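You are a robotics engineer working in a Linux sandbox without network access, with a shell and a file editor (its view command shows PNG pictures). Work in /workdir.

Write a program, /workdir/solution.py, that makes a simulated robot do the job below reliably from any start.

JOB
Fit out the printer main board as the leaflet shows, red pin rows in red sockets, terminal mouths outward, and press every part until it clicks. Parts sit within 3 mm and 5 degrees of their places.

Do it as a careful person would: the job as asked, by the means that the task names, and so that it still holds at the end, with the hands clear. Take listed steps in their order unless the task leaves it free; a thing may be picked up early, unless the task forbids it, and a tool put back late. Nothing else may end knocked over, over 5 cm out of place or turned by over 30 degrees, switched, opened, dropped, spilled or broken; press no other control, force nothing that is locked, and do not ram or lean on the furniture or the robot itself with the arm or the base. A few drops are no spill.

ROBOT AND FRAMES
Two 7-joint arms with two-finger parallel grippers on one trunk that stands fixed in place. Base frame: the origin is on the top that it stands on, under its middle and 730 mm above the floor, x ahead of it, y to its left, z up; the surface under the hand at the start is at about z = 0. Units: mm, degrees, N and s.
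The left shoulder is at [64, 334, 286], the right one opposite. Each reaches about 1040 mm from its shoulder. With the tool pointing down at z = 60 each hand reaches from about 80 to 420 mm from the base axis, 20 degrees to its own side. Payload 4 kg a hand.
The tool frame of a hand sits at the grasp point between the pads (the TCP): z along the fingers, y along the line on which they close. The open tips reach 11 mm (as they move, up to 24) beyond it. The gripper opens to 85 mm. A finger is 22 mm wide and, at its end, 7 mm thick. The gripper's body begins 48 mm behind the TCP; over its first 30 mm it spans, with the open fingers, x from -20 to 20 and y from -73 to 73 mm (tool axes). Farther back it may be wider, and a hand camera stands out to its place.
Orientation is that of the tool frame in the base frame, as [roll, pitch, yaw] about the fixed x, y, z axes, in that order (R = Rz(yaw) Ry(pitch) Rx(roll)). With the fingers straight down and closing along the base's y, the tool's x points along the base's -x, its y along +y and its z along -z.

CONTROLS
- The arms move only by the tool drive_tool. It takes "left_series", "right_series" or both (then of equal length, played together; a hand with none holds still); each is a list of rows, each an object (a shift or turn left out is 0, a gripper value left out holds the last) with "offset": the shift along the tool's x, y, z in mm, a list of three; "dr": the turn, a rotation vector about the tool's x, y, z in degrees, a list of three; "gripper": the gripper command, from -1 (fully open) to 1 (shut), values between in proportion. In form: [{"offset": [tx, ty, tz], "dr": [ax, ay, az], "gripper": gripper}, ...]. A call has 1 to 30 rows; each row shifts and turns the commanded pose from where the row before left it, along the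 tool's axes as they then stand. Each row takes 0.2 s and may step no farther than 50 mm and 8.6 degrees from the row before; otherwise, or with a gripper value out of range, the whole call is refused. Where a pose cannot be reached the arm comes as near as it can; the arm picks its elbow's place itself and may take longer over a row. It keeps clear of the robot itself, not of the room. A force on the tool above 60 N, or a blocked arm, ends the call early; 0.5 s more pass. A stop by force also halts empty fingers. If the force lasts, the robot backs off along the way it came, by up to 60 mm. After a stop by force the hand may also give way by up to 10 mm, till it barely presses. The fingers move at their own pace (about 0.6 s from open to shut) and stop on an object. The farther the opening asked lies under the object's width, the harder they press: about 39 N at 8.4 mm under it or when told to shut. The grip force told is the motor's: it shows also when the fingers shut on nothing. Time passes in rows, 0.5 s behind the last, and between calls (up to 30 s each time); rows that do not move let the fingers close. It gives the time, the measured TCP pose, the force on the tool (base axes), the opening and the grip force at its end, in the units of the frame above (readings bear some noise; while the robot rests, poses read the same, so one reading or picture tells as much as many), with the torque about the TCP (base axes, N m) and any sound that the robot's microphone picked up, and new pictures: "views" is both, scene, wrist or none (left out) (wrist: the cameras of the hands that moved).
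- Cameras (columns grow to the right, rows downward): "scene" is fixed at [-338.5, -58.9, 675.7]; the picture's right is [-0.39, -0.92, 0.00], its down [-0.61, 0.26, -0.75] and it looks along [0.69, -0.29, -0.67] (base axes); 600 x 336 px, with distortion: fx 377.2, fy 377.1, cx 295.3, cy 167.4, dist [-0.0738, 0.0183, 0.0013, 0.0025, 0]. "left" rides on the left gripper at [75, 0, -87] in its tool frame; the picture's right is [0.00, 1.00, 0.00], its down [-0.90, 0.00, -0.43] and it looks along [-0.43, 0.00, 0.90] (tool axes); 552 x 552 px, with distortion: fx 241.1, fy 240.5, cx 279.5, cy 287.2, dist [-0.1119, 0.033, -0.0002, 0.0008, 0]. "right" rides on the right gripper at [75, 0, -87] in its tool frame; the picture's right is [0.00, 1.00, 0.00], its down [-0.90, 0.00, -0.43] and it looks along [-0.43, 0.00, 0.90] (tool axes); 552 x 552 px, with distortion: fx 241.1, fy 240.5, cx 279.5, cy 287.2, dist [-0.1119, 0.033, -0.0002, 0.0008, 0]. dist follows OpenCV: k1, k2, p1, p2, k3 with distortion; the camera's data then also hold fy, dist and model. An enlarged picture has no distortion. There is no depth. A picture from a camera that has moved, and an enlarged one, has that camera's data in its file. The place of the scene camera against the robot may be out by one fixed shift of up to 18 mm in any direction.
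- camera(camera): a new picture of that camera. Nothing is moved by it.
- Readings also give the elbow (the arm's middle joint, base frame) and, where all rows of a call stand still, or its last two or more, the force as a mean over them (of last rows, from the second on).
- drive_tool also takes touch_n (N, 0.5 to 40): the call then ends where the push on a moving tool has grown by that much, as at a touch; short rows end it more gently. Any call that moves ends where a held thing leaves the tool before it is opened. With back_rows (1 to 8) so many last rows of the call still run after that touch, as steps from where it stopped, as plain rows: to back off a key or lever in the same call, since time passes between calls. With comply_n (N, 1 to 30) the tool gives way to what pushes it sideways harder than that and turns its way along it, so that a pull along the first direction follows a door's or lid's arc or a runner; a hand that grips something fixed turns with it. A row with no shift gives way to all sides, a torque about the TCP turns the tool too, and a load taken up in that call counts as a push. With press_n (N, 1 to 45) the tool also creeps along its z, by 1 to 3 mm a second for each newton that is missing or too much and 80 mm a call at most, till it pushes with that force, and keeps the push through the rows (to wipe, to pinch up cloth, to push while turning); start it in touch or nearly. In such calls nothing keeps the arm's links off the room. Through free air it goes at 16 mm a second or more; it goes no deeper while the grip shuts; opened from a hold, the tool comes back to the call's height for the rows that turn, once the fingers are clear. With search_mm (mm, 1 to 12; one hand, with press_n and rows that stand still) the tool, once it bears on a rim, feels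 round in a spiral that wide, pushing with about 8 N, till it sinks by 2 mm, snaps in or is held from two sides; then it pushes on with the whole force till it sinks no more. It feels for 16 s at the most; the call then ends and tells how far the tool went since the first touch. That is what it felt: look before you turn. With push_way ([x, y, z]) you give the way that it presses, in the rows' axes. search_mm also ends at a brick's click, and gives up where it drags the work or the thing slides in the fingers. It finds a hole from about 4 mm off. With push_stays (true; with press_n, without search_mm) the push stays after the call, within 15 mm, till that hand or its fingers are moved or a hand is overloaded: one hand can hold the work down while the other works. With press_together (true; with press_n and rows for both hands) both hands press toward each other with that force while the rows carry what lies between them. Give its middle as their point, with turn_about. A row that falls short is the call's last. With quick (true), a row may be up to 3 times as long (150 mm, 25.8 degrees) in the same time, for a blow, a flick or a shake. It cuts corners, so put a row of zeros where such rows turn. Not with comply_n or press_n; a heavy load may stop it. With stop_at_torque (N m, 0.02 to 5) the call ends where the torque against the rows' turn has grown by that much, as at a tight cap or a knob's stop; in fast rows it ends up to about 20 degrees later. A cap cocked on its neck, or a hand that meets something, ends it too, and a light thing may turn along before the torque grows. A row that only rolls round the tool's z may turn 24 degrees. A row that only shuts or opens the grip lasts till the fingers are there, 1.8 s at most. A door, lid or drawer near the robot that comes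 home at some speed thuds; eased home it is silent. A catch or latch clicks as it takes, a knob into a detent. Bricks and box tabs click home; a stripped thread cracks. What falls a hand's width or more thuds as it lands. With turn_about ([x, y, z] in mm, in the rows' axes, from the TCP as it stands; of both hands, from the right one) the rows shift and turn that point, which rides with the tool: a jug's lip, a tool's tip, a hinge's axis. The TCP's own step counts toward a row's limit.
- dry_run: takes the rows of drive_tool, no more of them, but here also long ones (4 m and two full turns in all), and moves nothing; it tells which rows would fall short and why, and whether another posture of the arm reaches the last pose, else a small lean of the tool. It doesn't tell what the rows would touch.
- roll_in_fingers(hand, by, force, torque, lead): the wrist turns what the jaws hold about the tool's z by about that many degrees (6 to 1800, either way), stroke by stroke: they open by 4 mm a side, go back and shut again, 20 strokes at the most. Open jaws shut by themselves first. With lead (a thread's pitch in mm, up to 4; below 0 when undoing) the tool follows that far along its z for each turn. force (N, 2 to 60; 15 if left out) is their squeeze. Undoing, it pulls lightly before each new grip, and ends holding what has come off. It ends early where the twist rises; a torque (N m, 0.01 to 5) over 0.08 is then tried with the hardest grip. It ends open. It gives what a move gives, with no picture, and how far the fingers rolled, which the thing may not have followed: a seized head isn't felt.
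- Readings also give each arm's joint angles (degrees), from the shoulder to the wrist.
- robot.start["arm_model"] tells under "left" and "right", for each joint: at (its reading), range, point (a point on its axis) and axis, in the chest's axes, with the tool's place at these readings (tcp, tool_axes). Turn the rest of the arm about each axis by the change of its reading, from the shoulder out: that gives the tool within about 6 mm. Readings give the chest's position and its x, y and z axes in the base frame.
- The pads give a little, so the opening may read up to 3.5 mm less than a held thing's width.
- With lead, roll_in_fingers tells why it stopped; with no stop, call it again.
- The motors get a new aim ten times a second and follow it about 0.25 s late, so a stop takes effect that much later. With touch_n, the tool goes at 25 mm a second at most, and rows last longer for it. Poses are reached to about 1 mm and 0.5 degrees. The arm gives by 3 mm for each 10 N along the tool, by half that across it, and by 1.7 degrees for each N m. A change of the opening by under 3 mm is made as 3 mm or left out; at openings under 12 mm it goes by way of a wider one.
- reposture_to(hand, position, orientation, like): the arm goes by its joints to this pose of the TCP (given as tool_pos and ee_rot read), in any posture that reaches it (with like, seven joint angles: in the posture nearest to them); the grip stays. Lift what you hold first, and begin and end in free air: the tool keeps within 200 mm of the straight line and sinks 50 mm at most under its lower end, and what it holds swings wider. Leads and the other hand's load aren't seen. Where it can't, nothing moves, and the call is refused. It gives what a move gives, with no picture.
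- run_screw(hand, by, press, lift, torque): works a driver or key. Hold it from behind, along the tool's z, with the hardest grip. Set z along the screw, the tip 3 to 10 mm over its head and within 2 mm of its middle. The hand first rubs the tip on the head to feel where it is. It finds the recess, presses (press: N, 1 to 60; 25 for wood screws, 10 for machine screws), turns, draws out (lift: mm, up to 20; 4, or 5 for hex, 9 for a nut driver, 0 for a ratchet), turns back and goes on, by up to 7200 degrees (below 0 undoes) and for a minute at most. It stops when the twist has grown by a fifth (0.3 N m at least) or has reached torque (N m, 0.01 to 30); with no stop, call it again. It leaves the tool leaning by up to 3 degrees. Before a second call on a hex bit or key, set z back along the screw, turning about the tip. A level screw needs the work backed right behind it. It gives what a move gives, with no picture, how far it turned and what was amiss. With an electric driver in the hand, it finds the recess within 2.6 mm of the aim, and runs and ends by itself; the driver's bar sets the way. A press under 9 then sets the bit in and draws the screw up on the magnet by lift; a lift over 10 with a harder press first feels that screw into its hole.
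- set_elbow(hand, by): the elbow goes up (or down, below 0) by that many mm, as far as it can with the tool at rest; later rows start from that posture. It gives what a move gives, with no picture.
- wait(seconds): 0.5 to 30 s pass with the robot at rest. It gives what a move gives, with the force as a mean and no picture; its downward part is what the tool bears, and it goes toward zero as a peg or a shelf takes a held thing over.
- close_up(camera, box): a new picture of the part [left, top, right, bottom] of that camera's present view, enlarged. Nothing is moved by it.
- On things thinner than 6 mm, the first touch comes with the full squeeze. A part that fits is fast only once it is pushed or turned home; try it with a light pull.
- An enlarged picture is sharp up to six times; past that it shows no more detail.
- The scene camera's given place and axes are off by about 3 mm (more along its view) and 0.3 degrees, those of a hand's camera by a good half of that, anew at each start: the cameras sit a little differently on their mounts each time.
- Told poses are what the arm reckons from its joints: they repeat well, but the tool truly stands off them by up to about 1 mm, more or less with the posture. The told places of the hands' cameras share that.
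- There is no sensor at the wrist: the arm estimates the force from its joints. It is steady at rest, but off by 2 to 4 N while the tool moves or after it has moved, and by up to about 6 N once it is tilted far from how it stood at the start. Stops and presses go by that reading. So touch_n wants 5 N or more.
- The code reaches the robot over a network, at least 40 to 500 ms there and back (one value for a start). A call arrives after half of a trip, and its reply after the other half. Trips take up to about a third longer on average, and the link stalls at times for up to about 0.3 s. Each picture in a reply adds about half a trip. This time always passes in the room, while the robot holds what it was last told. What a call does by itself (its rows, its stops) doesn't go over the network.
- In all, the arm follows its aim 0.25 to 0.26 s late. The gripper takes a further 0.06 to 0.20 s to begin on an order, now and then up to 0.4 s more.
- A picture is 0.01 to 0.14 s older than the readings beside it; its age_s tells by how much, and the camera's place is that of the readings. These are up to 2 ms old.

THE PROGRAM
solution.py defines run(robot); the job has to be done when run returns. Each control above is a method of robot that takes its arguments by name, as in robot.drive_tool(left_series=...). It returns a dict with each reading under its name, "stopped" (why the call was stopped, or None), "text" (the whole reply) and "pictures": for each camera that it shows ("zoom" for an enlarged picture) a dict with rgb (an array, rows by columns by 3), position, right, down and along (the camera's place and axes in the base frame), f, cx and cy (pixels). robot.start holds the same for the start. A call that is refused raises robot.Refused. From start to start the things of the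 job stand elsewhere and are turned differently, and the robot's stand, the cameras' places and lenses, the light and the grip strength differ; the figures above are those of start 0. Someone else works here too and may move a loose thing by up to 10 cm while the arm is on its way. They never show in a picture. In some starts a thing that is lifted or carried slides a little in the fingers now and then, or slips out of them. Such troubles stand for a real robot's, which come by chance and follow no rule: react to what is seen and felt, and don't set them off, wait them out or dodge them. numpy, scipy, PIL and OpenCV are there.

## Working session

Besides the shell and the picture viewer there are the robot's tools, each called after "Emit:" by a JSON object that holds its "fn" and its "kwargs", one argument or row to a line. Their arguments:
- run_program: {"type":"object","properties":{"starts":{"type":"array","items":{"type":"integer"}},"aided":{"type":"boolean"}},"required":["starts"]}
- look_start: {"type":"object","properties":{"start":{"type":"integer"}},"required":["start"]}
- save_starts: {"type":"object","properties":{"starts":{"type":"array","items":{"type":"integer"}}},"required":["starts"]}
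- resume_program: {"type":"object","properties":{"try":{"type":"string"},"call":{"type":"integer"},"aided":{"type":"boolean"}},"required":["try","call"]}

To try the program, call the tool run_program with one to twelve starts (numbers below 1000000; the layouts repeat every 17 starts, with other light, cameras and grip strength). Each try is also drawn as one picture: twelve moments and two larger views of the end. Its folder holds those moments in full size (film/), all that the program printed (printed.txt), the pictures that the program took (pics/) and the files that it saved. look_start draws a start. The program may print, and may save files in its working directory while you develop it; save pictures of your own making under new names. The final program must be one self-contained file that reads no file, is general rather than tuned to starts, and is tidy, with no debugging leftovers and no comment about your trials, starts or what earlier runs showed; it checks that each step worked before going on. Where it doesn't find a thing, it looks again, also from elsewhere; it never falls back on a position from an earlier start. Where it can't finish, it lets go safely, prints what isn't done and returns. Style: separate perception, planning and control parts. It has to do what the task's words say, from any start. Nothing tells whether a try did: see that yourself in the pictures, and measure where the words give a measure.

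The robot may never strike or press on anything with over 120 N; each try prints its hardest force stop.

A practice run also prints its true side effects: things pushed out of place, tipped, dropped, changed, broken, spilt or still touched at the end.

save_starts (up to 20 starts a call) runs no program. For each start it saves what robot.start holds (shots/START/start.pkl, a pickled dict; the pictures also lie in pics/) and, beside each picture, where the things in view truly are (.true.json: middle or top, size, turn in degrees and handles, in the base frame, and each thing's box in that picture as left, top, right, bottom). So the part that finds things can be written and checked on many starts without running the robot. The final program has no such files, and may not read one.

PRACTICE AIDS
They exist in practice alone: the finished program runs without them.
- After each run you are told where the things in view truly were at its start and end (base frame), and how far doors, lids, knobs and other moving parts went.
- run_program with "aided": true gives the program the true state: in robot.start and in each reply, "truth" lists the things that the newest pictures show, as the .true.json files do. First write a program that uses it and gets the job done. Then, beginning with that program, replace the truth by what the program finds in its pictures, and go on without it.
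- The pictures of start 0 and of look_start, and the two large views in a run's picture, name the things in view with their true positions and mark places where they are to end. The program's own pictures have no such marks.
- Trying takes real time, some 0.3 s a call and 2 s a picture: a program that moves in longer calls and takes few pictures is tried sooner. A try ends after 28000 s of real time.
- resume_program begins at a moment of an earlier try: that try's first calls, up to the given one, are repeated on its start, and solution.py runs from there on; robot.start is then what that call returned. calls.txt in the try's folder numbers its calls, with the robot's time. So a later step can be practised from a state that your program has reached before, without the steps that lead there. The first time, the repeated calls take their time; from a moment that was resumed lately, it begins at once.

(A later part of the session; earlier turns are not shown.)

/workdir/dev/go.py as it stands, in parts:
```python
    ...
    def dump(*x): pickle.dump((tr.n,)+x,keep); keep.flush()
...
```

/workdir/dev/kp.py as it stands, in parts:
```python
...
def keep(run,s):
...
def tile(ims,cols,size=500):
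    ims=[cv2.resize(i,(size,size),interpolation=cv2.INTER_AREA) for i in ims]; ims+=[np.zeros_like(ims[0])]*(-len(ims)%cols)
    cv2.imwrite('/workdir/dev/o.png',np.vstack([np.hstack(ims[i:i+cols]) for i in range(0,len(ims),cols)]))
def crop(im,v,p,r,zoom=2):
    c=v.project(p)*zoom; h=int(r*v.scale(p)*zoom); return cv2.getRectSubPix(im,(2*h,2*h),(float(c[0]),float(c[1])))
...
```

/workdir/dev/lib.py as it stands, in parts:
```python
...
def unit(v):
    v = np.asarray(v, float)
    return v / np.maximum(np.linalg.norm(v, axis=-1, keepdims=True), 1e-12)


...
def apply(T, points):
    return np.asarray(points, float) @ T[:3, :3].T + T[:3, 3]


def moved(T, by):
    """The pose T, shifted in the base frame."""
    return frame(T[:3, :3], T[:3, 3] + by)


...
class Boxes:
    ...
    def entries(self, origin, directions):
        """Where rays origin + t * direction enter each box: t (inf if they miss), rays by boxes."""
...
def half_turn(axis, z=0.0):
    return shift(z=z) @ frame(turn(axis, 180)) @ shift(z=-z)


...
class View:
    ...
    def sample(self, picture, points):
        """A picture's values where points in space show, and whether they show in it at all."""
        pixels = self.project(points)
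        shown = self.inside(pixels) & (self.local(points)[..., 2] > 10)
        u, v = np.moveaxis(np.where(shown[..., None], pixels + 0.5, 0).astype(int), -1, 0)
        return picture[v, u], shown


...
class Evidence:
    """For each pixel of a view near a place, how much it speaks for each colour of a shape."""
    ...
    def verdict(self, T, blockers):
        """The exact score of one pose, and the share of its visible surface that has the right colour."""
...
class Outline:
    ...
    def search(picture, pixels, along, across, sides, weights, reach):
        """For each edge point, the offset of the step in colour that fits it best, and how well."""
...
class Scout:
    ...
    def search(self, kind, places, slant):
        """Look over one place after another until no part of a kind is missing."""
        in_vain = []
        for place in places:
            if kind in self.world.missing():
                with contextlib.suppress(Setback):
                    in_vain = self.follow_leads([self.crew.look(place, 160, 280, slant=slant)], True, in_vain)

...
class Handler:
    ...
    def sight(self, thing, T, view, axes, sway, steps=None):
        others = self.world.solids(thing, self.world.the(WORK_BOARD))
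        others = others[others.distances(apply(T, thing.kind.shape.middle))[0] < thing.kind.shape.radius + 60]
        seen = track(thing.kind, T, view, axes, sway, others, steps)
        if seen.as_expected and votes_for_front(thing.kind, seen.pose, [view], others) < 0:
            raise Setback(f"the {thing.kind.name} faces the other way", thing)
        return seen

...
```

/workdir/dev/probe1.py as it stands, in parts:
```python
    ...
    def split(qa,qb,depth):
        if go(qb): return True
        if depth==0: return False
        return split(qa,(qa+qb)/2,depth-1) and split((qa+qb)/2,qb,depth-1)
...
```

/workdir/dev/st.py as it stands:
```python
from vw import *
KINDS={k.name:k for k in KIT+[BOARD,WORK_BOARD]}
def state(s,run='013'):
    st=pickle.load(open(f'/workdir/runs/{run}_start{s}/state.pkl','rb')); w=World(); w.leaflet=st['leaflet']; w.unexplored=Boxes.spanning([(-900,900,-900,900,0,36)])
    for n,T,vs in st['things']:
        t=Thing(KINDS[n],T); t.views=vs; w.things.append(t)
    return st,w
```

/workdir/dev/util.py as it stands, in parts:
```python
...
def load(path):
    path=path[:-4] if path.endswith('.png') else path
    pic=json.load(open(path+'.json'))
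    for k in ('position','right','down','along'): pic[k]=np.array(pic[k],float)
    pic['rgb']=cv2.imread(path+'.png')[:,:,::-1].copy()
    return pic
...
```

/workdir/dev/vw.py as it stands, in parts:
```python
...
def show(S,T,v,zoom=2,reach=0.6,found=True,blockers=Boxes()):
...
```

```bash
cd /workdir/dev && n=$(grep -n "PLAN fan fan" ../runs/025_start58/trace.txt | head -1 | cut -d: -f1); sed -n "$n,\$p" ../runs/025_start58/trace.txt | grep -v "^    {'[0-9st]" | grep -v close_up | cut -c1-190 | head -120
```

```text
  # PLAN fan fan t180 r w40 s128 53>-38 [575  46] c18.1 [421. -80.  19.] 8s
878 t1913.7 r7281 reposture l   -> p[269.3  40.8 289.2] F[ 0.9 -1.6 -1. ] gap 54.7 
879 t1915.7 r7287 reposture l   -> p[259.3  94.5 319.5] F[ 1.7 -2.  -0.2] gap 54.7 
880 t1918.3 r7293 reposture l   -> p[249.8 149.1 350.2] F[ 0.3 -0.9  2.2] gap 54.7 
881 t1923.0 r7310 reposture r   -> p[ 245.  -685.8  205.3] F[ 0.3 -0.6 -3.2] gap 20.8 
882 t1926.3 r7316 reposture r   -> p[ 418.9 -488.9  241.9] F[ 1.  -0.1 -1. ] gap 20.8 
883 t1930.3 r7324 reposture r   -> p[ 233.  -479.9  175.8] F[5.8 0.7 0.6] gap 20.8 
884 t1937.1 r7336 reposture r   -> p[ 235.8 -364.9   77.2] F[4.5 2.1 1.1] gap 20.8 
885 t1938.3 r7338 drive_too r 1 rows [0 0 0] g[-0.08]  -> p[ 235.8 -364.9   77.2] F[4.4 1.9 1.1] gap 46.1 
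  # track fan m 0.83 s 0.81  step [4.22, 1.48, -0.06] [-0.1, -2.7, -2.5] err [ 1.21  0.18 -0.06] tilt 177/0 pre [ 4.23  3.06 -0.12] tilt 180/0
887 t1939.6 r7342 drive_too r 2 rows [-3.31 -1.09 -3.49] g[] {'touch_n': 9.0} -> p[ 232.5 -369.    76.1] F[3.9 2.8 2.3] gap 46.1 
888 t1942.2 r7347 drive_too r 10 rows [-32.84  -0.    22.83] g[] {'touch_n': 9.0} -> p[ 232.8 -369.2   36.2] F[2.9 2.1 2.3] gap 46.1 
889 t1943.7 r7356 drive_too r 1 rows [0 0 0] g[1.0]  -> p[ 232.7 -369.1   36.3] F[2.9 1.7 2.4] gap 40.0 
890 t1945.5 r7361 drive_too r 6 rows [ 33.25   0.   -23.11] g[]  -> p[ 233.1 -369.3   76.5] F[ 3.8  1.2 -1.2] gap 40.0 
891 t1947.4 r7367 reposture r   -> p[ 288.1 -365.2  120. ] F[ 3.1  0.8 -0.2] gap 40.0 
892 t1950.5 r7376 reposture r   -> p[ 413.6 -432.8  148.9] F[ 2.3  0.9 -0.4] gap 40.0 
  # REFUSED reposture_to right [ -7.  30. -20. 113.  28.  56.  29.] it found no way there; nothing moved
  # REFUSED reposture_to right [-18.  22.  -7. 127.  63.  16.  27.] it found no way there; nothing moved
893 t1952.6 r7382 reposture r   -> p[ 463.9 -484.2  143.6] F[ 2.5  0.9 -0.6] gap 40.0 
894 t1954.3 r7387 reposture r   -> p[ 477.3 -490.   135.2] F[ 2.5  1.1 -1.4] gap 40.0 
895 t1957.2 r7395 reposture r   -> p[ 392.  -364.8  119.7] F[ 3.2  0.1 -3.2] gap 40.0 
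896 t1958.9 r7402 reposture r   -> p[ 444.5 -365.4   83.6] F[ 0.8 -0.4 -3.2] gap 40.0 
  # track fan m 0.79 s 0.78  step [0.43, -0.59, -0.25] [-1.6, 2.5, -0.6] err [-0.75 -0.34  1.3 ] tilt 87/93 pre [-1.23 -0.37  0.57] tilt 90/93
898 t1959.9 r7408 drive_too r 1 rows [-0.01  0.02  0.02] g[] {'touch_n': 9.0} -> p[ 444.3 -365.3   83.8] F[ 1.  -0.5 -3.3] gap 40.0 
899 t1962.3 r7417 drive_too r 9 rows [20.7   0.   26.97] g[] {'touch_n': 9.0} -> p[ 444.4 -365.2   49.2] F[-0.4 -0.6 -1.6] gap 40.0 
900 t1964.4 r7427 drive_too r 14 rows [ 8.52  0.   11.11] g[] {'touch_n': 6.0} -> p[ 444.5 -364.9   45.6] F[ 0.  -0.8 -0.5] gap 40.0 stopped in row 7 (right hand): the force on the tool chan
901 t1965.4 r7432 drive_too r 1 rows [0 0 0] g[-0.12]  -> p[ 444.5 -364.9   45.5] F[ 0.2 -0.6 -1.3] gap 47.7 
902 t1967.0 r7438 drive_too r 5 rows [-23.03   0.   -30.02] g[]  -> p[ 444.5 -365.3   83.5] F[ 0.7 -0.3 -3.8] gap 47.7 
  # track fan m 0.85 s 1.00  step [1.06, 0.2, 0.87] [1.9, -0.3, -0.1] err [-1.2   0.16  0.93] tilt 90/90 pre [-0.77  0.92 -0.1 ] tilt 90/90
904 t1967.0 r7442 camera l   -> p[249.8 149.3 350. ] F[ 0.6 -1.3  2.6] gap 54.7 
  # leaflet 0.78 ref 0.99
  # PLAN fan fan t90 r w40 s30 60>-30 ridge c9.1 [577.  39.  32.] 4s
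905 t1975.0 r7474 reposture r   -> p[ 436.7 -380.2  120.5] F[ 2.9 -0.9 -0.2] gap 47.7 
906 t1979.3 r7487 reposture r   -> p[ 428.5 -393.7  120.2] F[4.2 0.5 2.1] gap 47.7 
907 t1980.9 r7492 reposture r   -> p[ 422.8 -402.9   87.8] F[3.5 2.3 3.2] gap 47.7 
908 t1981.7 r7495 drive_too r 1 rows [0 0 0] g[-0.08]  -> p[ 422.7 -402.5   88.1] F[3.5 2.3 3.2] gap 47.7 
  # track fan m 0.95 s 0.84  step [0.19, -1.37, 0.02] [-0.1, 0.1, 0.0] err [-0.04 -0.53  0.11] tilt 90/90 pre [-1.2   0.16 -0.1 ] tilt 90/90
910 t1982.8 r7499 drive_too r 1 rows [ 0.16  1.27 -0.13] g[] {'touch_n': 9.0} -> p[ 424.4 -402.6   88.2] F[3.2 1.8 3.3] gap 47.7 
911 t1986.0 r7509 drive_too r 13 rows [-43.25  -0.02  25.09] g[] {'touch_n': 9.0} -> p[ 424.8 -403.3   39.8] F[2.9 1.9 1.6] gap 47.7 
912 t1987.5 r7516 drive_too r 1 rows [0 0 0] g[1.0]  -> p[ 424.7 -403.3   38.9] F[3.1 2.  1.9] gap 40.0 
913 t1989.5 r7526 drive_too r 7 rows [ 43.03   0.02 -24.96] g[]  -> p[ 424.3 -403.1   89.1] F[4.1 1.2 0.9] gap 40.0 
914 t1994.5 r7552 reposture r   -> p[ 376.2 -348.1  120.1] F[2.9 0.9 0.4] gap 40.0 
915 t1999.2 r7574 reposture r   -> p[ 329.5 -293.1  113.4] F[3.9 0.1 1. ] gap 40.0 
  # track fan bridge m 0.87 s 0.75  step [0.07, -1.09, 1.56] [-0.1, -0.0, -0.1] err [-0.37  0.22  2.09] tilt 0/0 pre [0.61 0.69 0.53] tilt 0/0
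  # track fan m 0.84 s 0.78  step [0.76, -0.21, 0.12] [0.2, -0.1, 0.1] err [-0.68  0.89  2.23] tilt 0/180 pre [-0.74  1.67  2.11] tilt 0/180
917 t2000.5 r7580 drive_too r 1 rows [-0.87  0.75 -0.95] g[] {'touch_n': 9.0} -> p[ 328.  -292.9  114.8] F[ 3.1 -0.3  0.6] gap 40.0 
918 t2001.3 r7584 drive_too r 1 rows [ 2.01 -0.02  3.46] g[] {'touch_n': 9.0} -> p[ 328.7 -293.3  109.8] F[3.7 0.9 0.4] gap 40.0 
919 t2005.4 r7606 drive_too r 23 rows [11.56 -0.11 19.89] g[] {'touch_n': 6.0} -> p[ 328.9 -292.3   94.5] F[4.1 1.3 1.9] gap 40.0 stopped in row 17 (right hand): the force on the tool change
920 t2006.6 r7616 drive_too r 3 rows [ 2.51 -0.02  4.32] g[]  -> p[ 329.  -292.3   94.4] F[ 3.2  1.3 16.1] gap 40.0 
921 t2007.8 r7625 drive_too r 3 rows [2.43 0.18 4.37] g[]  -> p[ 329.  -292.4   94.4] F[ 4.1  3.1 30. ] gap 40.0 
922 t2009.0 r7636 drive_too r 3 rows [ 2.13 -0.2   4.54] g[]  -> p[ 329.  -292.6   92.4] F[ 1.9 -1.2 37.5] gap 40.0 
923 t2010.2 r7645 drive_too r 3 rows [2.57 0.7  3.71] g[]  -> p[ 328.9 -292.9   90.9] F[ 2.1  1.7 46.2] gap 40.0 
924 t2012.0 r7658 drive_too r 6 rows [ -7.96  -0.77 -13.77] g[]  -> p[ 328.9 -292.7   91.3] F[3.  1.  1.8] gap 40.0 
  # track fan bridge m 0.97 s 0.78  step [0.17, -0.02, 0.55] [0.3, 0.1, -0.3] err [-0.35  0.03  2.64] tilt 0/0 pre [-0.37  0.22  2.09] tilt 0/0
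  # track fan m 0.75 s 0.70  step [1.84, -0.12, 4.06] [0.0, -1.1, -0.5] err [-0.06 -0.16  3.44] tilt 0/179 pre [-0.59  1.5  -0.61] tilt 0/179
  # rel [0.36, 0.2, 0.41] [-0.4, -0.8, -0.4] aside 0.59
926 t2013.7 r7671 drive_too r 3 rows [ 2.51 -0.02  4.32] g[]  -> p[ 329.  -292.9   91. ] F[ 2.3  0.  14.8] gap 40.0 
927 t2014.9 r7679 drive_too r 3 rows [2.65 0.22 4.24] g[]  -> p[ 329. -293.   91.] F[ 3.3  2.1 29.2] gap 40.0 
928 t2016.0 r7688 drive_too r 3 rows [ 2.3  -0.21  4.45] g[]  -> p[ 329.  -293.    90.9] F[ 0.9  0.2 43.5] gap 40.0 
929 t2017.0 r7696 drive_too r 2 rows [1.23 0.53 2.18] g[]  -> p[ 329.  -293.1   90.5] F[ 2.6  2.  48.2] gap 40.0 
930 t2018.8 r7710 drive_too r 6 rows [ -8.3   -0.54 -14.96] g[]  -> p[ 328.9 -292.8   91. ] F[3.1 1.9 2. ] gap 40.0 
  # track fan bridge m 1.00 s 0.85  step [0.22, 0.1, 0.0] [-0.0, -0.0, -0.0] err [-0.18 -0.13  2.64] tilt 0/0 pre [-0.35  0.03  2.64] tilt 0/0
  # track fan m 0.74 s 0.72  step [0.35, 0.06, 0.54] [0.2, -0.1, -0.1] err [-0.82  0.44  3.52] tilt 0/179 pre [-0.98  0.74  2.97] tilt 0/179
  # rel [0.6, 0.2, 0.49] [-0.2, -0.8, -0.4] aside 0.81
932 t2020.1 r7718 drive_too r 1 rows [0 0 0] g[-0.11]  -> p[ 328.4 -293.1   90.8] F[2.9 1.6 0.6] gap 47.7 
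933 t2021.3 r7722 drive_too r 3 rows [-11.39   0.11 -19.61] g[]  -> p[ 328.4 -293.5  113.5] F[3.2 0.8 0.7] gap 47.7 
  # track fan bridge m 1.00 s 0.81  step [0.27, -0.04, -0.3] [0.1, 0.1, -0.1] err [-0.13  0.59  2.34] tilt 0/0 pre [-0.18  0.87  2.64] tilt 0/0
  # track fan m 0.78 s 0.80  step [-0.07, -0.14, -0.19] [-0.5, -0.0, 0.5] err [-0.26  0.59  2.53] tilt 0/180 pre [-0.17  0.55  2.72] tilt 0/180
  # rel [-0.07, -0.14, -0.19] [-0.5, -0.0, 0.5] aside 0.38
935 t2023.2 r7730 drive_too l 1 rows [0 0 0] g[1.0]  -> p[249.8 149.3 350. ] F[ 0.6 -1.   2.3] gap 0.0 
936 t2029.5 r7753 reposture r   -> p[ 415.  -457.   337.5] F[ 1.6  0.7 -1.2] gap 47.7 
937 t2035.2 r7773 reposture r   -> p[ 289.9 -655.4  334.2] F[ 2.1  0.1 -2.9] gap 47.7 
938 t2039.8 r7790 reposture r   -> p[ 230.  -670.7  339.4] F[ 2.7  0.  -1.1] gap 47.7 
939 t2043.3 r7804 reposture l   -> p[219.7  81.6 339.1] F[-0.1 -0.8  0.5] gap 0.0 
940 t2047.2 r7817 reposture l   -> p[268.9  39.  292.3] F[ 1.  -3.   1.1] gap 0.0 
941 t2050.5 r7829 reposture l   -> p[ 326.7 -288.5  121.7] F[ 0.2 -0.6  1.5] gap 0.0 
942 t2051.3 r7832 drive_too l 1 rows [ 0. -0. -0.] g[] {'touch_n': 9.0} -> p[ 326.9 -288.3  122. ] F[-0.2 -0.7  1.7] gap 0.0 
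943 t2052.7 r7836 drive_too l 4 rows [-0. -0. 14.] g[] {'touch_n': 9.0} -> p[ 327.1 -288.4  107.4] F[-1.6 -1.3  1. ] gap 0.0 
944 t2056.4 r7854 drive_too l 14 rows [-0. -0. 14.] g[] {'touch_n': 6.0} -> p[ 327.1 -288.4   97.3] F[ 0.6 -1.4  2.7] gap 0.0 stopped in row 14 (left hand): the force on the tool changed by 
945 t2057.6 r7863 drive_too l 3 rows [0. 0. 5.] g[]  -> p[ 327.2 -288.7   97.2] F[ 0.5 -0.3  8.1] gap 0.0 
946 t2058.8 r7872 drive_too l 3 rows [-0.08  0.27  5.  ] g[]  -> p[ 327.2 -288.7   97.2] F[-0.8  2.7 15.3] gap 0.0 
947 t2060.0 r7881 drive_too l 3 rows [-0.05  1.09  5.  ] g[]  -> p[ 327.2 -288.7   97.1] F[-0.5  3.2 21. ] gap 0.0 
948 t2061.2 r7890 drive_too l 3 rows [-0.16  1.19  5.  ] g[]  -> p[ 327.2 -288.7   97.1] F[-1.7  3.6 27.2] gap 0.0 
949 t2062.4 r7899 drive_too l 3 rows [0.08 1.39 5.  ] g[]  -> p[ 327.2 -288.7   97.1] F[-1.1  3.4 32.2] gap 0.0 
950 t2063.6 r7908 drive_too l 3 rows [-0.04  1.3   5.  ] g[]  -> p[ 327.2 -288.7   97. ] F[-1.8  3.7 38.2] gap 0.0 
951 t2064.8 r7917 drive_too l 3 rows [0.1  1.44 5.  ] g[]  -> p[ 327.2 -288.7   97. ] F[-2.2  5.6 44.4] gap 0.0 
952 t2066.0 r7926 drive_too l 3 rows [0.02 1.92 3.54] g[]  -> p[ 327.2 -288.7   96.9] F[-1.8  3.7 48.8] gap 0.0 
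953 t2067.5 r7936 drive_too l 2 rows [0.1  1.45 2.07] g[]  -> p[ 326.9 -288.6   97.5] F[ 0.9 -2.2  1. ] gap 0.0 stopped in row 2 (left hand): the arm was blocked; the commanded pose is now t
954 t2068.3 r7942 drive_too l 1 rows [0. 0. 0.] g[]  -> p[ 327.1 -288.7   97.4] F[ 0.4 -2.2  2. ] gap 0.0 
955 t2069.7 r7947 drive_too l 4 rows [ -0.04  -0.97 -24.23] g[]  -> p[ 327.2 -288.6  121.3] F[ 0.8 -1.2  1.1] gap 0.0 
956 t2070.9 r7951 drive_too l 1 rows [0 0 0] g[0.06]  -> p[ 327.1 -288.5  121. ] F[ 0.6 -1.2  1.2] gap 40.0 
  # track fan bridge m 1.00 s 0.88  step [0.48, 1.03, -0.54] [-0.7, -0.2, 0.2] err [0.05 0.55 1.81] tilt 0/0 pre [-1.13  0.59  2.34] tilt 0/0
  # track fan m 0.83 s 0.91  step [0.03, 0.29, 0.1] [0.9, -0.1, -0.1] err [0.25 1.61 2.29] tilt 1/180 pre [0.08 1.56 2.19] tilt 0/180
  # rel [0.03, 0.29, 0.1] [0.9, -0.1, -0.1] aside 0.33
958 t2072.8 r7958 drive_too l 1 rows [0 0 0] g[1.0]  -> p[ 327.1 -288.5  121. ] F[ 0.8 -1.1  0.9] gap 0.0 
959 t2074.0 r7963 reposture l   -> p[ 327.6 -288.4  121.2] F[ 0.4 -1.4  1.3] gap 0.0 
960 t2074.7 r7965 drive_too l 1 rows [-0. -0. -0.] g[] {'touch_n': 9.0} -> p[ 327.5 -288.4  121.6] F[ 0.3 -1.5  1. ] gap 0.0 
961 t2076.1 r7971 drive_too l 4 rows [ 0. -0. 14.] g[] {'touch_n': 9.0} -> p[ 327.3 -287.9  107.3] F[-0.2 -0.2  0.4] gap 0.0 
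962 t2079.9 r7989 drive_too l 14 rows [-0.  0. 14.] g[] {'touch_n': 6.0} -> p[ 327.9 -288.6   97.3] F[-0.2 -1.1  2.2] gap 0.0 stopped in row 14 (left hand): the force on the tool changed by 
963 t2081.1 r7998 drive_too l 3 rows [-0.  0.  5.] g[]  -> p[ 328.  -288.8   97.2] F[-0.4 -0.4  7.5] gap 0.0 
964 t2082.3 r8006 drive_too l 3 rows [-0.03  0.18  5.  ] g[]  -> p[ 328.1 -288.8   97.1] F[-1.3  2.5 14.3] gap 0.0 
965 t2083.5 r8017 drive_too l 3 rows [-0.11  0.93  5.  ] g[]  -> p[ 328.2 -288.8   97.1] F[-2.9  3.1 19.9] gap 0.0 
966 t2084.7 r8026 drive_too l 3 rows [0.19 1.22 5.  ] g[]  -> p[ 328.2 -288.8   97. ] F[-3.   4.6 25.9] gap 0.0 
967 t2085.9 r8034 drive_too l 3 rows [0.06 1.57 5.  ] g[]  -> p[ 328.2 -288.8   97. ] F[-1.8  3.6 31.3] gap 0.0 
968 t2087.1 r8043 drive_too l 3 rows [-0.14  1.23  5.  ] g[]  -> p[ 328.2 -288.8   96.9] F[-3.1  4.6 37.4] gap 0.0 
969 t2088.2 r8052 drive_too l 3 rows [0.05 1.57 5.  ] g[]  -> p[ 328.2 -288.8   96.9] F[-3.5  6.1 43.9] gap 0.0 
970 t2089.4 r8060 drive_too l 3 rows [-0.01  1.96  3.69] g[]  -> p[ 328.2 -288.8   96.9] F[-3.   4.1 47.8] gap 0.0 
971 t2090.9 r8071 drive_too l 2 rows [0.04 1.44 2.39] g[]  -> p[ 328.6 -288.6   97.1] F[-0.6 -0.8  5.1] gap 0.0 stopped in row 2 (left hand): the arm was blocked; the commanded pose is now t
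972 t2091.7 r8078 drive_too l 1 rows [0. 0. 0.] g[]  -> p[ 328.4 -288.8   97.4] F[-0.7 -0.8  5.6] gap 0.0 
973 t2093.1 r8084 drive_too l 4 rows [  0.13  -0.94 -24.41] g[]  -> p[ 327.9 -288.6  121.2] F[ 1.1 -2.7  0.2] gap 0.0 
974 t2094.3 r8088 drive_too l 1 rows [0 0 0] g[0.06]  -> p[ 327.9 -288.6  121. ] F[ 0.8 -2.5  0.4] gap 40.0 
  # track fan bridge m 1.00 s 0.85  step [0.62, -0.26, -0.33] [-0.0, 0.1, -0.1] err [0.04 0.87 1.48] tilt 0/0 pre [0.05 1.55 1.81] tilt 0/0
  # track fan m 0.83 s 0.91  step [-0.05, 0.21, -0.43] [1.0, -0.2, -0.1] err [0.13 0.97 1.43] tilt 1/180 pre [0.07 0.87 1.87] tilt 0/180
  # rel [-0.05, 0.21, -0.43] [1.0, -0.2, -0.1] aside 0.25
  # SEAT fan True
976 t2098.1 r8101 reposture l   -> p[269.1  40.2 292.4] F[ 0.4 -2.2 -0.6] gap 40.0 
977 t2100.1 r8106 reposture l   -> p[259.1  94.3 321.7] F[ 1.7 -2.7  0.6] gap 40.0 
978 t2102.2 r8113 reposture l   -> p[249.9 149.6 349.8] F[-1.9 -1.  -0.6] gap 40.0 
```

```bash
cd /workdir/dev && export OMP_NUM_THREADS=1 && cat > t72.py <<'EOF'
import glob,re
for d in sorted(glob.glob('/workdir/runs/02[345]_start*')):
    for i,l in enumerate(open(d+'/trace.txt')):
        m=re.search(r'# (track|rec) (.*?) (\d \[|m \d).*?tilt (\d+)/(\d+)',l)
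        if m and abs(int(m[4])-int(m[5]))>25 and 'FAIL' not in l:
            mm=re.search(r'm (\d\.\d+) s (\d\.\d+)',l); a,b=float(mm[1]),float(mm[2])
            if m[1]=='track' or a>0.6 and b>0.38: print(d[-11:],i+1,l[4:150].rstrip())
EOF
python3 t72.py | cut -c1-170 | head -70; grep -n "rec fan [0-9]" ../runs/025_start*/trace.txt | cut -c9-150
```

```text
023_start18 790 rec red fuse 2 [363.  13.  16.] m 0.88 s 0.48 True err [ 1.1   0.08 -0.07] tilt 33/131
023_start21 752 track red fuse m 0.50 s 0.19  step [-0.56, 0.21, 0.41] [0.3, -0.1, -1.0] err [ 0.   -0.08 -7.65] tilt 87/180 pre [ 0.46 -0.62 -7.83] tilt 87/180
023_start21 759 track red fuse m 0.65 s 0.21  step [0.19, 0.49, 0.09] [1.8, 0.2, 0.0] err [-0.04 -0.31 -7.64] tilt 88/180 pre [ 0.   -0.08 -7.83] tilt 87/180
023_start30 1226 rec fan 2 [ 536. -136.   16.] m 0.75 s 0.44 True err [   3.81 -110.51   -9.44] tilt 120/0
023_start31 141 rec green terminal 2 [ 64. 221.  16.] m 0.88 s 0.41 True err [-156.92  305.68  -23.24] tilt 58/90
023_start33 1830 rec orange terminal 3 [ 394. -118.   33.] m 0.89 s 0.46 False err [-0.26  0.61  0.9 ] tilt 166/7
023_start33 1895 rec orange terminal 2 [ 395. -119.   30.] m 0.88 s 0.53 False err [-0.89  1.35  2.51] tilt 171/7
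023_start33 1902 rec orange terminal 3 [ 395. -118.   36.] m 0.88 s 0.51 False err [-0.81  0.82  1.86] tilt 168/7
024_start25 197 rec stepper driver 2 [179.  18.  16.] m 0.65 s 0.39 True err [-49.65 -16.07   1.99] tilt 166/104
025_start51 672 track yellow fuse m 0.80 s 0.80  step [0.06, -16.05, 2.06] [-45.6, -0.0, -0.1] err [ 0.13  0.81 -8.99] tilt 35/82 pre [-0.53  1.18  0.31] tilt 81/
025_start53 172 rec green terminal 2 [461. 128.  16.] m 0.79 s 0.72 False err [ 0.67 -0.24 -3.55] tilt 9/180
025_start54 1169 track yellow fuse m 0.71 s 0.21  step [0.53, -0.02, 0.49] [-2.1, 0.5, 0.7] err [-0.38 -0.58 -7.47] tilt 84/180 pre [-0.25  0.18 -7.83] tilt 87/180
025_start54 1177 track yellow fuse m 0.69 s 0.19  step [0.01, 0.4, 0.02] [0.1, 0.2, 1.0] err [-0.37 -0.61 -7.45] tilt 87/180 pre [-0.38 -0.58 -7.83] tilt 87/180
025_start54 1235 track yellow fuse m 0.43 s 0.26  step [0.21, -0.44, 0.69] [-0.4, 0.3, -0.8] err [ 0.16 -0.64 -7.43] tilt 87/180 pre [-0.53 -0.48 -7.83] tilt 87/18
025_start54 1243 track yellow fuse m 0.55 s 0.33  step [-0.44, -0.49, -1.84] [1.0, 0.4, -0.3] err [-1.75 -0.52 -7.29] tilt 86/180 pre [ 0.16 -0.64 -7.83] tilt 87/1
025_start54 1251 track yellow fuse m 0.80 s 0.44  step [0.09, -10.21, 4.8] [8.6, -1.0, -0.6] err [-0.95 -1.15  4.85] tilt 72/175 pre [ 1.38  0.33 -7.37] tilt 81/17
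025_start55 923 track red fuse m 0.60 s 0.33  step [-0.11, -0.64, 0.62] [-0.0, 0.2, -0.3] err [ 0.29  2.19 -7.16] tilt 87/180 pre [-0.2   1.86 -7.83] tilt 87/180
025_start55 935 track red fuse m 0.53 s 0.18  step [1.62, -0.36, -0.03] [-0.1, 0.1, -0.2] err [ 0.97  0.7  -7.48] tilt 87/180 pre [ 0.29  2.19 -7.83] tilt 87/180
025_start58 179 rec fan 2 [423. -76.  16.] m 0.86 s 0.70 True err [-2.77  0.06 -0.98] tilt 179/0
025_start58 1252 track green terminal m 0.90 s 0.55  step [-0.06, 3.38, 1.35] [39.1, 0.0, 0.3] err [ 0.77  0.93 -3.72] tilt 129/90 pre [-0.22  1.08 -0.56] tilt 90/
025_start58 1496 track fan m 0.83 s 0.81  step [4.22, 1.48, -0.06] [-0.1, -2.7, -2.5] err [ 1.21  0.18 -0.06] tilt 177/0 pre [ 4.23  3.06 -0.12] tilt 180/0
025_start58 1541 track fan m 0.84 s 0.78  step [0.76, -0.21, 0.12] [0.2, -0.1, 0.1] err [-0.68  0.89  2.23] tilt 0/180 pre [-0.74  1.67  2.11] tilt 0/180
025_start58 1554 track fan m 0.75 s 0.70  step [1.84, -0.12, 4.06] [0.0, -1.1, -0.5] err [-0.06 -0.16  3.44] tilt 0/179 pre [-0.59  1.5  -0.61] tilt 0/179
025_start58 1564 track fan m 0.74 s 0.72  step [0.35, 0.06, 0.54] [0.2, -0.1, -0.1] err [-0.82  0.44  3.52] tilt 0/179 pre [-0.98  0.74  2.97] tilt 0/179
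025_start58 1571 track fan m 0.78 s 0.80  step [-0.07, -0.14, -0.19] [-0.5, -0.0, 0.5] err [-0.26  0.59  2.53] tilt 0/180 pre [-0.17  0.55  2.72] tilt 0/180
025_start58 1603 track fan m 0.83 s 0.91  step [0.03, 0.29, 0.1] [0.9, -0.1, -0.1] err [0.25 1.61 2.29] tilt 1/180 pre [0.08 1.56 2.19] tilt 0/180
025_start58 1642 track fan m 0.83 s 0.91  step [-0.05, 0.21, -0.43] [1.0, -0.2, -0.1] err [0.13 0.97 1.43] tilt 1/180 pre [0.07 0.87 1.87] tilt 0/180
025_start66 984 rec red fuse 2 [177.  37.  16.] m 0.80 s 0.41 True err [ 0.26  2.89 -9.05] tilt 3/180
025_start51/trace.txt:190:  # rec fan 2 [ 439. -119.   16.] m 0.98 s 0.94 True err [0.86 0.52 2.49] tilt 24/24
025_start52/trace.txt:188:  # rec fan 2 [484. -91.  16.] m 0.95 s 0.90 True err [0.41 0.62 1.3 ] tilt 1/0
025_start53/trace.txt:187:  # rec fan 2 [ 328. -112.   16.] m 0.96 s 0.81 True err [ 0.43 -0.19  0.12] tilt 27/27
025_start54/trace.txt:187:  # rec fan 2 [ 481. -149.   16.] m 0.97 s 0.95 True err [ 0.11 -0.25 -0.78] tilt 2/0
025_start55/trace.txt:220:  # rec fan 2 [ 490. -119.   16.] m 0.97 s 0.93 True err [ 0.14  1.83 -0.47] tilt 20/19
025_start56/trace.txt:190:  # rec fan 2 [ 379. -139.   16.] m 0.97 s 0.85 True err [-2.06 -1.65 -0.99] tilt 1/0
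025_start58/trace.txt:179:  # rec fan 2 [423. -76.  16.] m 0.86 s 0.70 True err [-2.77  0.06 -0.98] tilt 179/0
025_start60/trace.txt:188:  # rec fan 2 [501. -20.  16.] m 0.94 s 0.76 True err [ 0.41 -1.16 -1.37] tilt 2/0
025_start62/trace.txt:192:  # rec fan 2 [ 475. -141.   16.] m 0.98 s 0.98 True err [0.45 0.05 0.1 ] tilt 0/0
025_start64/trace.txt:178:  # rec fan 2 [471. -54.  16.] m 0.90 s 0.85 True err [-0.37 -0.49  0.51] tilt 0/0
025_start66/trace.txt:182:  # rec fan 2 [ 537. -137.   16.] m 0.97 s 0.88 True err [-0.02  0.36  0.73] tilt 0/0
025_start67/trace.txt:204:  # rec fan 2 [473. -44.  16.] m 0.94 s 0.86 True err [0.48 0.23 0.23] tilt 0/0
```

```bash
cd /workdir/dev && export OMP_NUM_THREADS=1 && cat > t73.py <<'EOF'
from kp import *
ims=[]
for x in keep('025',58):
    if x[1]!='plan' and x[2]=='fan' and x[0] in range(0,935):
        for v in [x[4]] if x[1]=='track' else x[4]:
            pose=x[-3]
            im=show(FAN.shape,moved(pose,9999*Z),v,2); im=crop(im,v,apply(pose,FAN.shape.middle),40,2); im=cv2.resize(im,(400,400)); cv2.putText(im,'%s'%(x[0]),(4,16),0,0.55,(255,255,0),2); ims.append(im)
tile(ims[:12],4,400); print(len(ims))
EOF
python3 t73.py
```

```text
10
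```

View /workdir/dev/o.png

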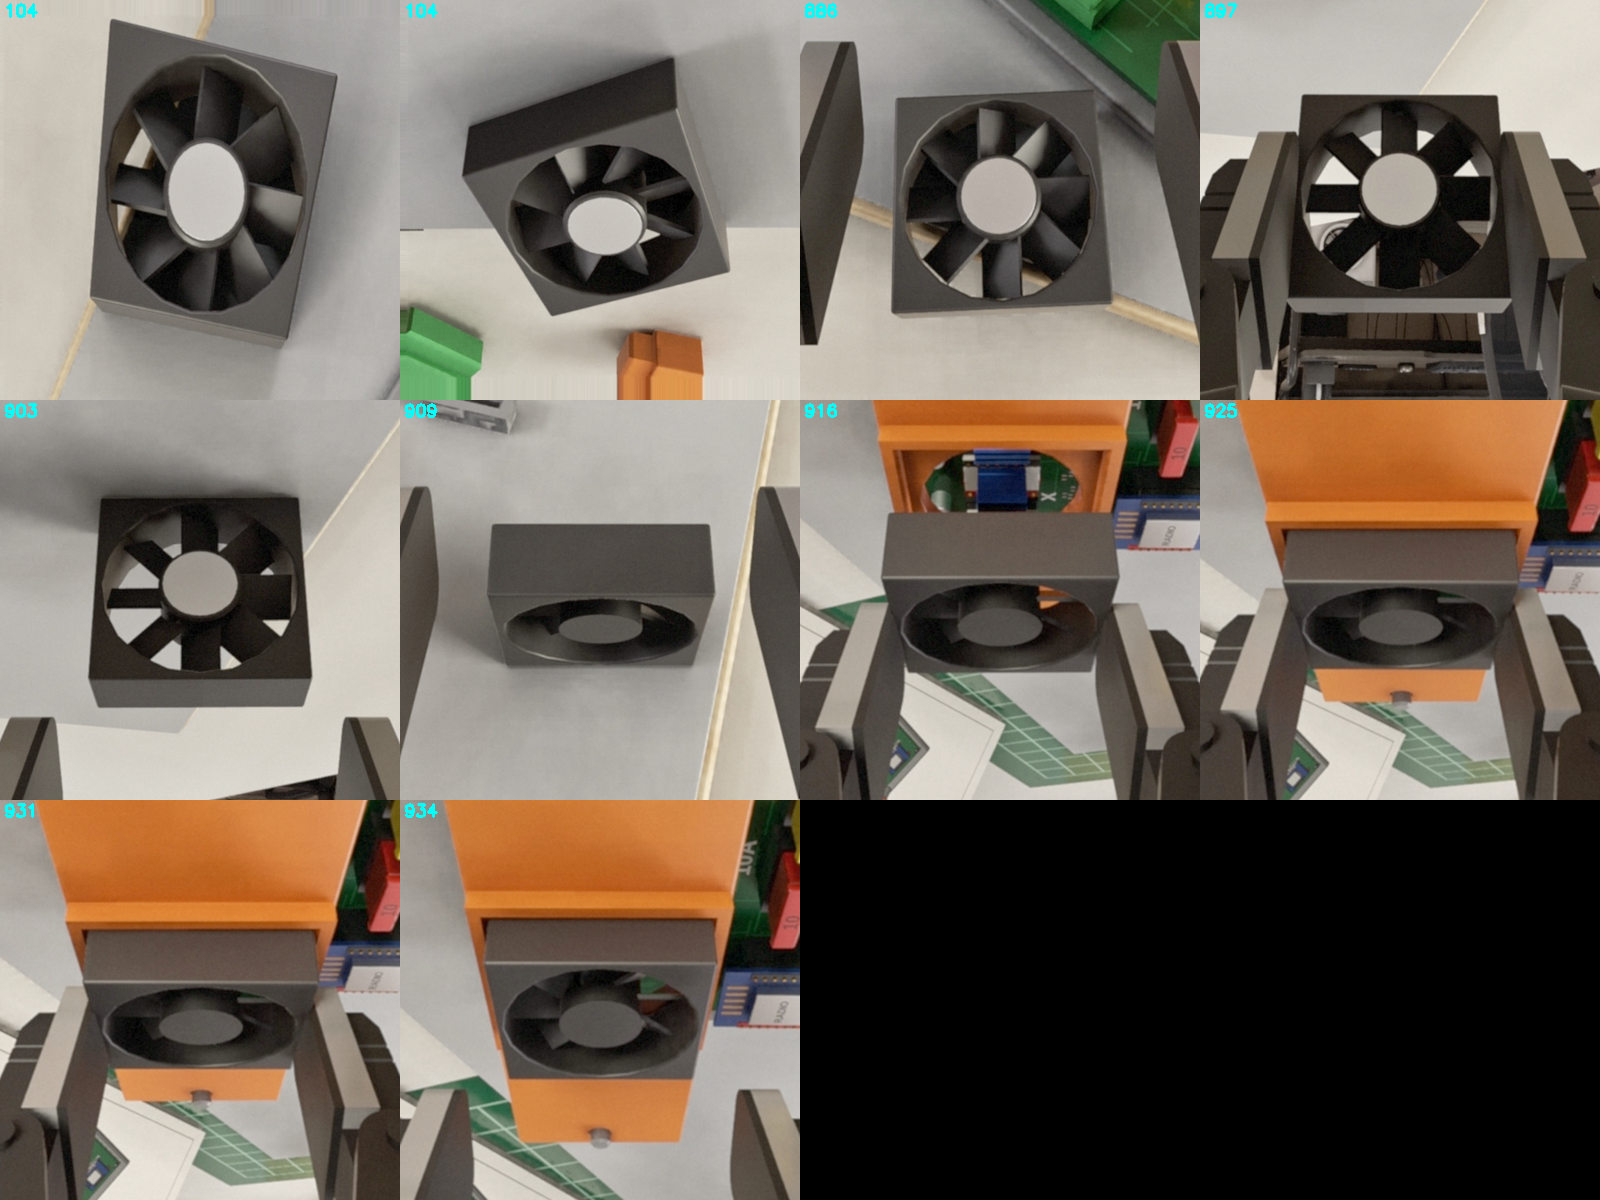

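```bash
cd /workdir/dev && export OMP_NUM_THREADS=1 && cat > t74.py <<'EOF'
from kp import *
import multiprocessing as mp
def one(d):
    run,s=d.split('/')[-1].split('_start'); out=[]
    for x in keep(run,s):
        if x[1]=='plan' or x[2] not in ('fan','stepper driver','radio module'): continue
        k=KINDS[x[2]]; T=x[-3]
        if x[1]=='rec' and not (x[-2]>0.6 and x[-1]>0.38): continue
        if x[1]=='track' and not (x[-2]+x[-1]>0.68 and x[-1]>0.18): continue
        tw=half_turn(X,6.85) if k is FAN else half_turn(Z)
        others=x[7] if x[1]=='track' else x[5]
        ds=[];rs=[]
        for v in [x[4]] if x[1]=='track' else x[4]:
            e=Evidence(v,k.shape,apply(T,k.shape.middle))
            a,b=e.verdict(T,others)[0],e.verdict(T@tw,others)[0]; ds.append((a,b))
            if k is FAN:
                ring=lambda r,a0,n:[(r*np.cos(t),r*np.sin(t),13.7) for t in a0+np.arange(n)*2*np.pi/n]
                pts=np.array([ring(2,0,4)+ring(4,0.3,8),ring(22,np.pi/4,4)+ring(23,np.pi/4+0.07,4)+ring(23,np.pi/4-0.07,4)])
                for side,P in ((1,T),(-1,T@tw)):
                    p=apply(P,pts); sight=(p-v.eye).reshape(-1,3); facing=-P[:3,2]@unit(sight.mean(axis=0))
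                    rgb,shown=v.sample(v.smooth,p)
                    shown&=((v.fingers+others).entries(v.eye,unit(sight)).min(axis=1)>np.linalg.norm(sight,axis=1)-0.8).reshape(2,-1)
                    if facing>0 and shown.mean(axis=1).min()>0.3: rs.append((side,facing,*[np.median(c[m]) for c,m in zip(rgb.max(axis=2),shown)]))
        out.append((run,s,x[0],x[1],x[2],ds,rs))
    return out
if __name__=='__main__':
    with mp.Pool(2) as p: R=sum(p.map(one,sorted(glob.glob('/workdir/runs/02[345]_start*'))),[])
    pickle.dump(R,open('twin.pkl','wb'))
EOF
time python3 t74.py && python3 - <<'EOF'
import pickle,numpy as np
R=pickle.load(open('/workdir/dev/twin.pkl','rb'))
for k in ('fan','stepper driver','radio module'):
  for m in ('rec','track'):
    r=[x for x in R if x[4]==k and x[3]==m]; d=np.array([sum(a-b for a,b in x[5]) for x in r]); o=np.argsort(d)
    print(k,m,len(r),np.percentile(d,[0,1,5,25,50]).round()); print('   ',[(r[i][0],r[i][1],r[i][2],round(d[i])) for i in o[:10]])
F=[(x[0],x[1],x[2],*y) for x in R for y in x[6]]
F.sort(key=lambda f:f[5]/f[6])
for f in F[:22]: print(f[:4],np.round(f[4:],2),round(f[5]/f[6],2))
print(len(F),np.percentile([f[5]/f[6] for f in F],[10,25,50,90]))
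EOF
```

```text
fan rec 37 [-358. -207.  212.  290.  307.]
    [('025', '58', 104, -358), ('023', '30', 816, 62), ('023', '21', 104, 250), ('025', '51', 109, 266), ('023', '17', 88, 270), ('024', '27', 112, 277), ('024', '47', 106, 279), ('025', '53', 105, 286), ('023', '30', 825, 288), ('024', '50', 113, 290)]
fan track 107 [-278. -273. -143.  134.  152.]
    [('025', '58', 957, -278), ('025', '58', 975, -278), ('025', '58', 886, -202), ('025', '58', 897, -185), ('025', '58', 934, -171), ('025', '58', 916, -143), ('025', '58', 903, -142), ('025', '58', 925, -128), ('025', '58', 931, -128), ('025', '58', 909, -113)]
stepper driver rec 214 [140. 201. 267. 398. 482.]
    [('023', '22', 306, 140), ('025', '62', 80, 196), ('024', '45', 81, 201), ('023', '19', 258, 202), ('024', '29', 77, 204), ('025', '58', 71, 233), ('025', '56', 75, 237), ('025', '54', 73, 239), ('024', '25', 110, 248), ('023', '24', 58, 251)]
stepper driver track 1394 [  0.  40.  83. 159. 191.]
    [('023', '19', 272, 0), ('023', '22', 267, 15), ('024', '50', 220, 17), ('023', '30', 477, 22), ('023', '33', 204, 24), ('025', '62', 299, 24), ('025', '67', 230, 27), ('024', '45', 279, 30), ('024', '47', 414, 30), ('025', '54', 411, 32)]
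radio module rec 37 [342. 349. 401. 432. 488.]
    [('024', '47', 72, 342), ('023', '18', 58, 362), ('023', '30', 92, 410), ('024', '26', 75, 415), ('024', '27', 77, 415), ('023', '32', 58, 416), ('025', '54', 64, 430), ('025', '66', 69, 431), ('023', '22', 69, 432), ('025', '53', 73, 432)]
radio module track 127 [ 71. 143. 225. 265. 280.]
    [('023', '30', 530, 71), ('025', '64', 477, 139), ('024', '45', 375, 157), ('024', '47', 455, 159), ('025', '56', 401, 199), ('023', '22', 379, 222), ('024', '27', 420, 224), ('024', '50', 400, 227), ('023', '22', 413, 235), ('023', '33', 907, 238)]
('023', '30', 816, 1) [0.01 0.21 0.23] 0.9
('025', '58', 909, 1) [0.33 0.26 0.25] 1.03
('025', '58', 975, 1) [0.87 0.21 0.2 ] 1.05
('025', '58', 957, 1) [0.87 0.21 0.2 ] 1.06
('025', '58', 934, 1) [0.55 0.21 0.2 ] 1.07
('025', '58', 916, 1) [0.44 0.21 0.16] 1.28
('025', '58', 931, 1) [0.4  0.22 0.16] 1.36
('025', '58', 925, 1) [0.41 0.22 0.16] 1.41
('025', '53', 626, 1) [0.2  1.06 0.65] 1.62
('023', '19', 607, 1) [0.19 1.03 0.62] 1.68
('024', '45', 629, 1) [0.95 0.53 0.28] 1.85
('023', '19', 613, 1) [0.45 1.09 0.54] 2.01
('024', '45', 115, 1) [0.78 0.51 0.25] 2.02
('025', '53', 632, 1) [0.45 1.11 0.54] 2.05
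('024', '45', 115, 1) [0.8  0.58 0.27] 2.12
('024', '23', 115, 1) [0.73 0.99 0.43] 2.29
('023', '30', 129, 1) [0.69 1.06 0.46] 2.3
('023', '20', 627, 1) [0.94 0.47 0.2 ] 2.33
('025', '64', 105, 1) [0.74 1.06 0.45] 2.37
('024', '50', 747, 1) [0.76 1.03 0.43] 2.42
('025', '53', 619, 1) [0.46 1.03 0.41] 2.49
('023', '19', 600, 1) [0.46 1.09 0.43] 2.51
181 [2.37099123 2.99835539 3.27230263 3.87007689]
real	1m46.572s
user	2m34.263s
sys	0m32.007s
```

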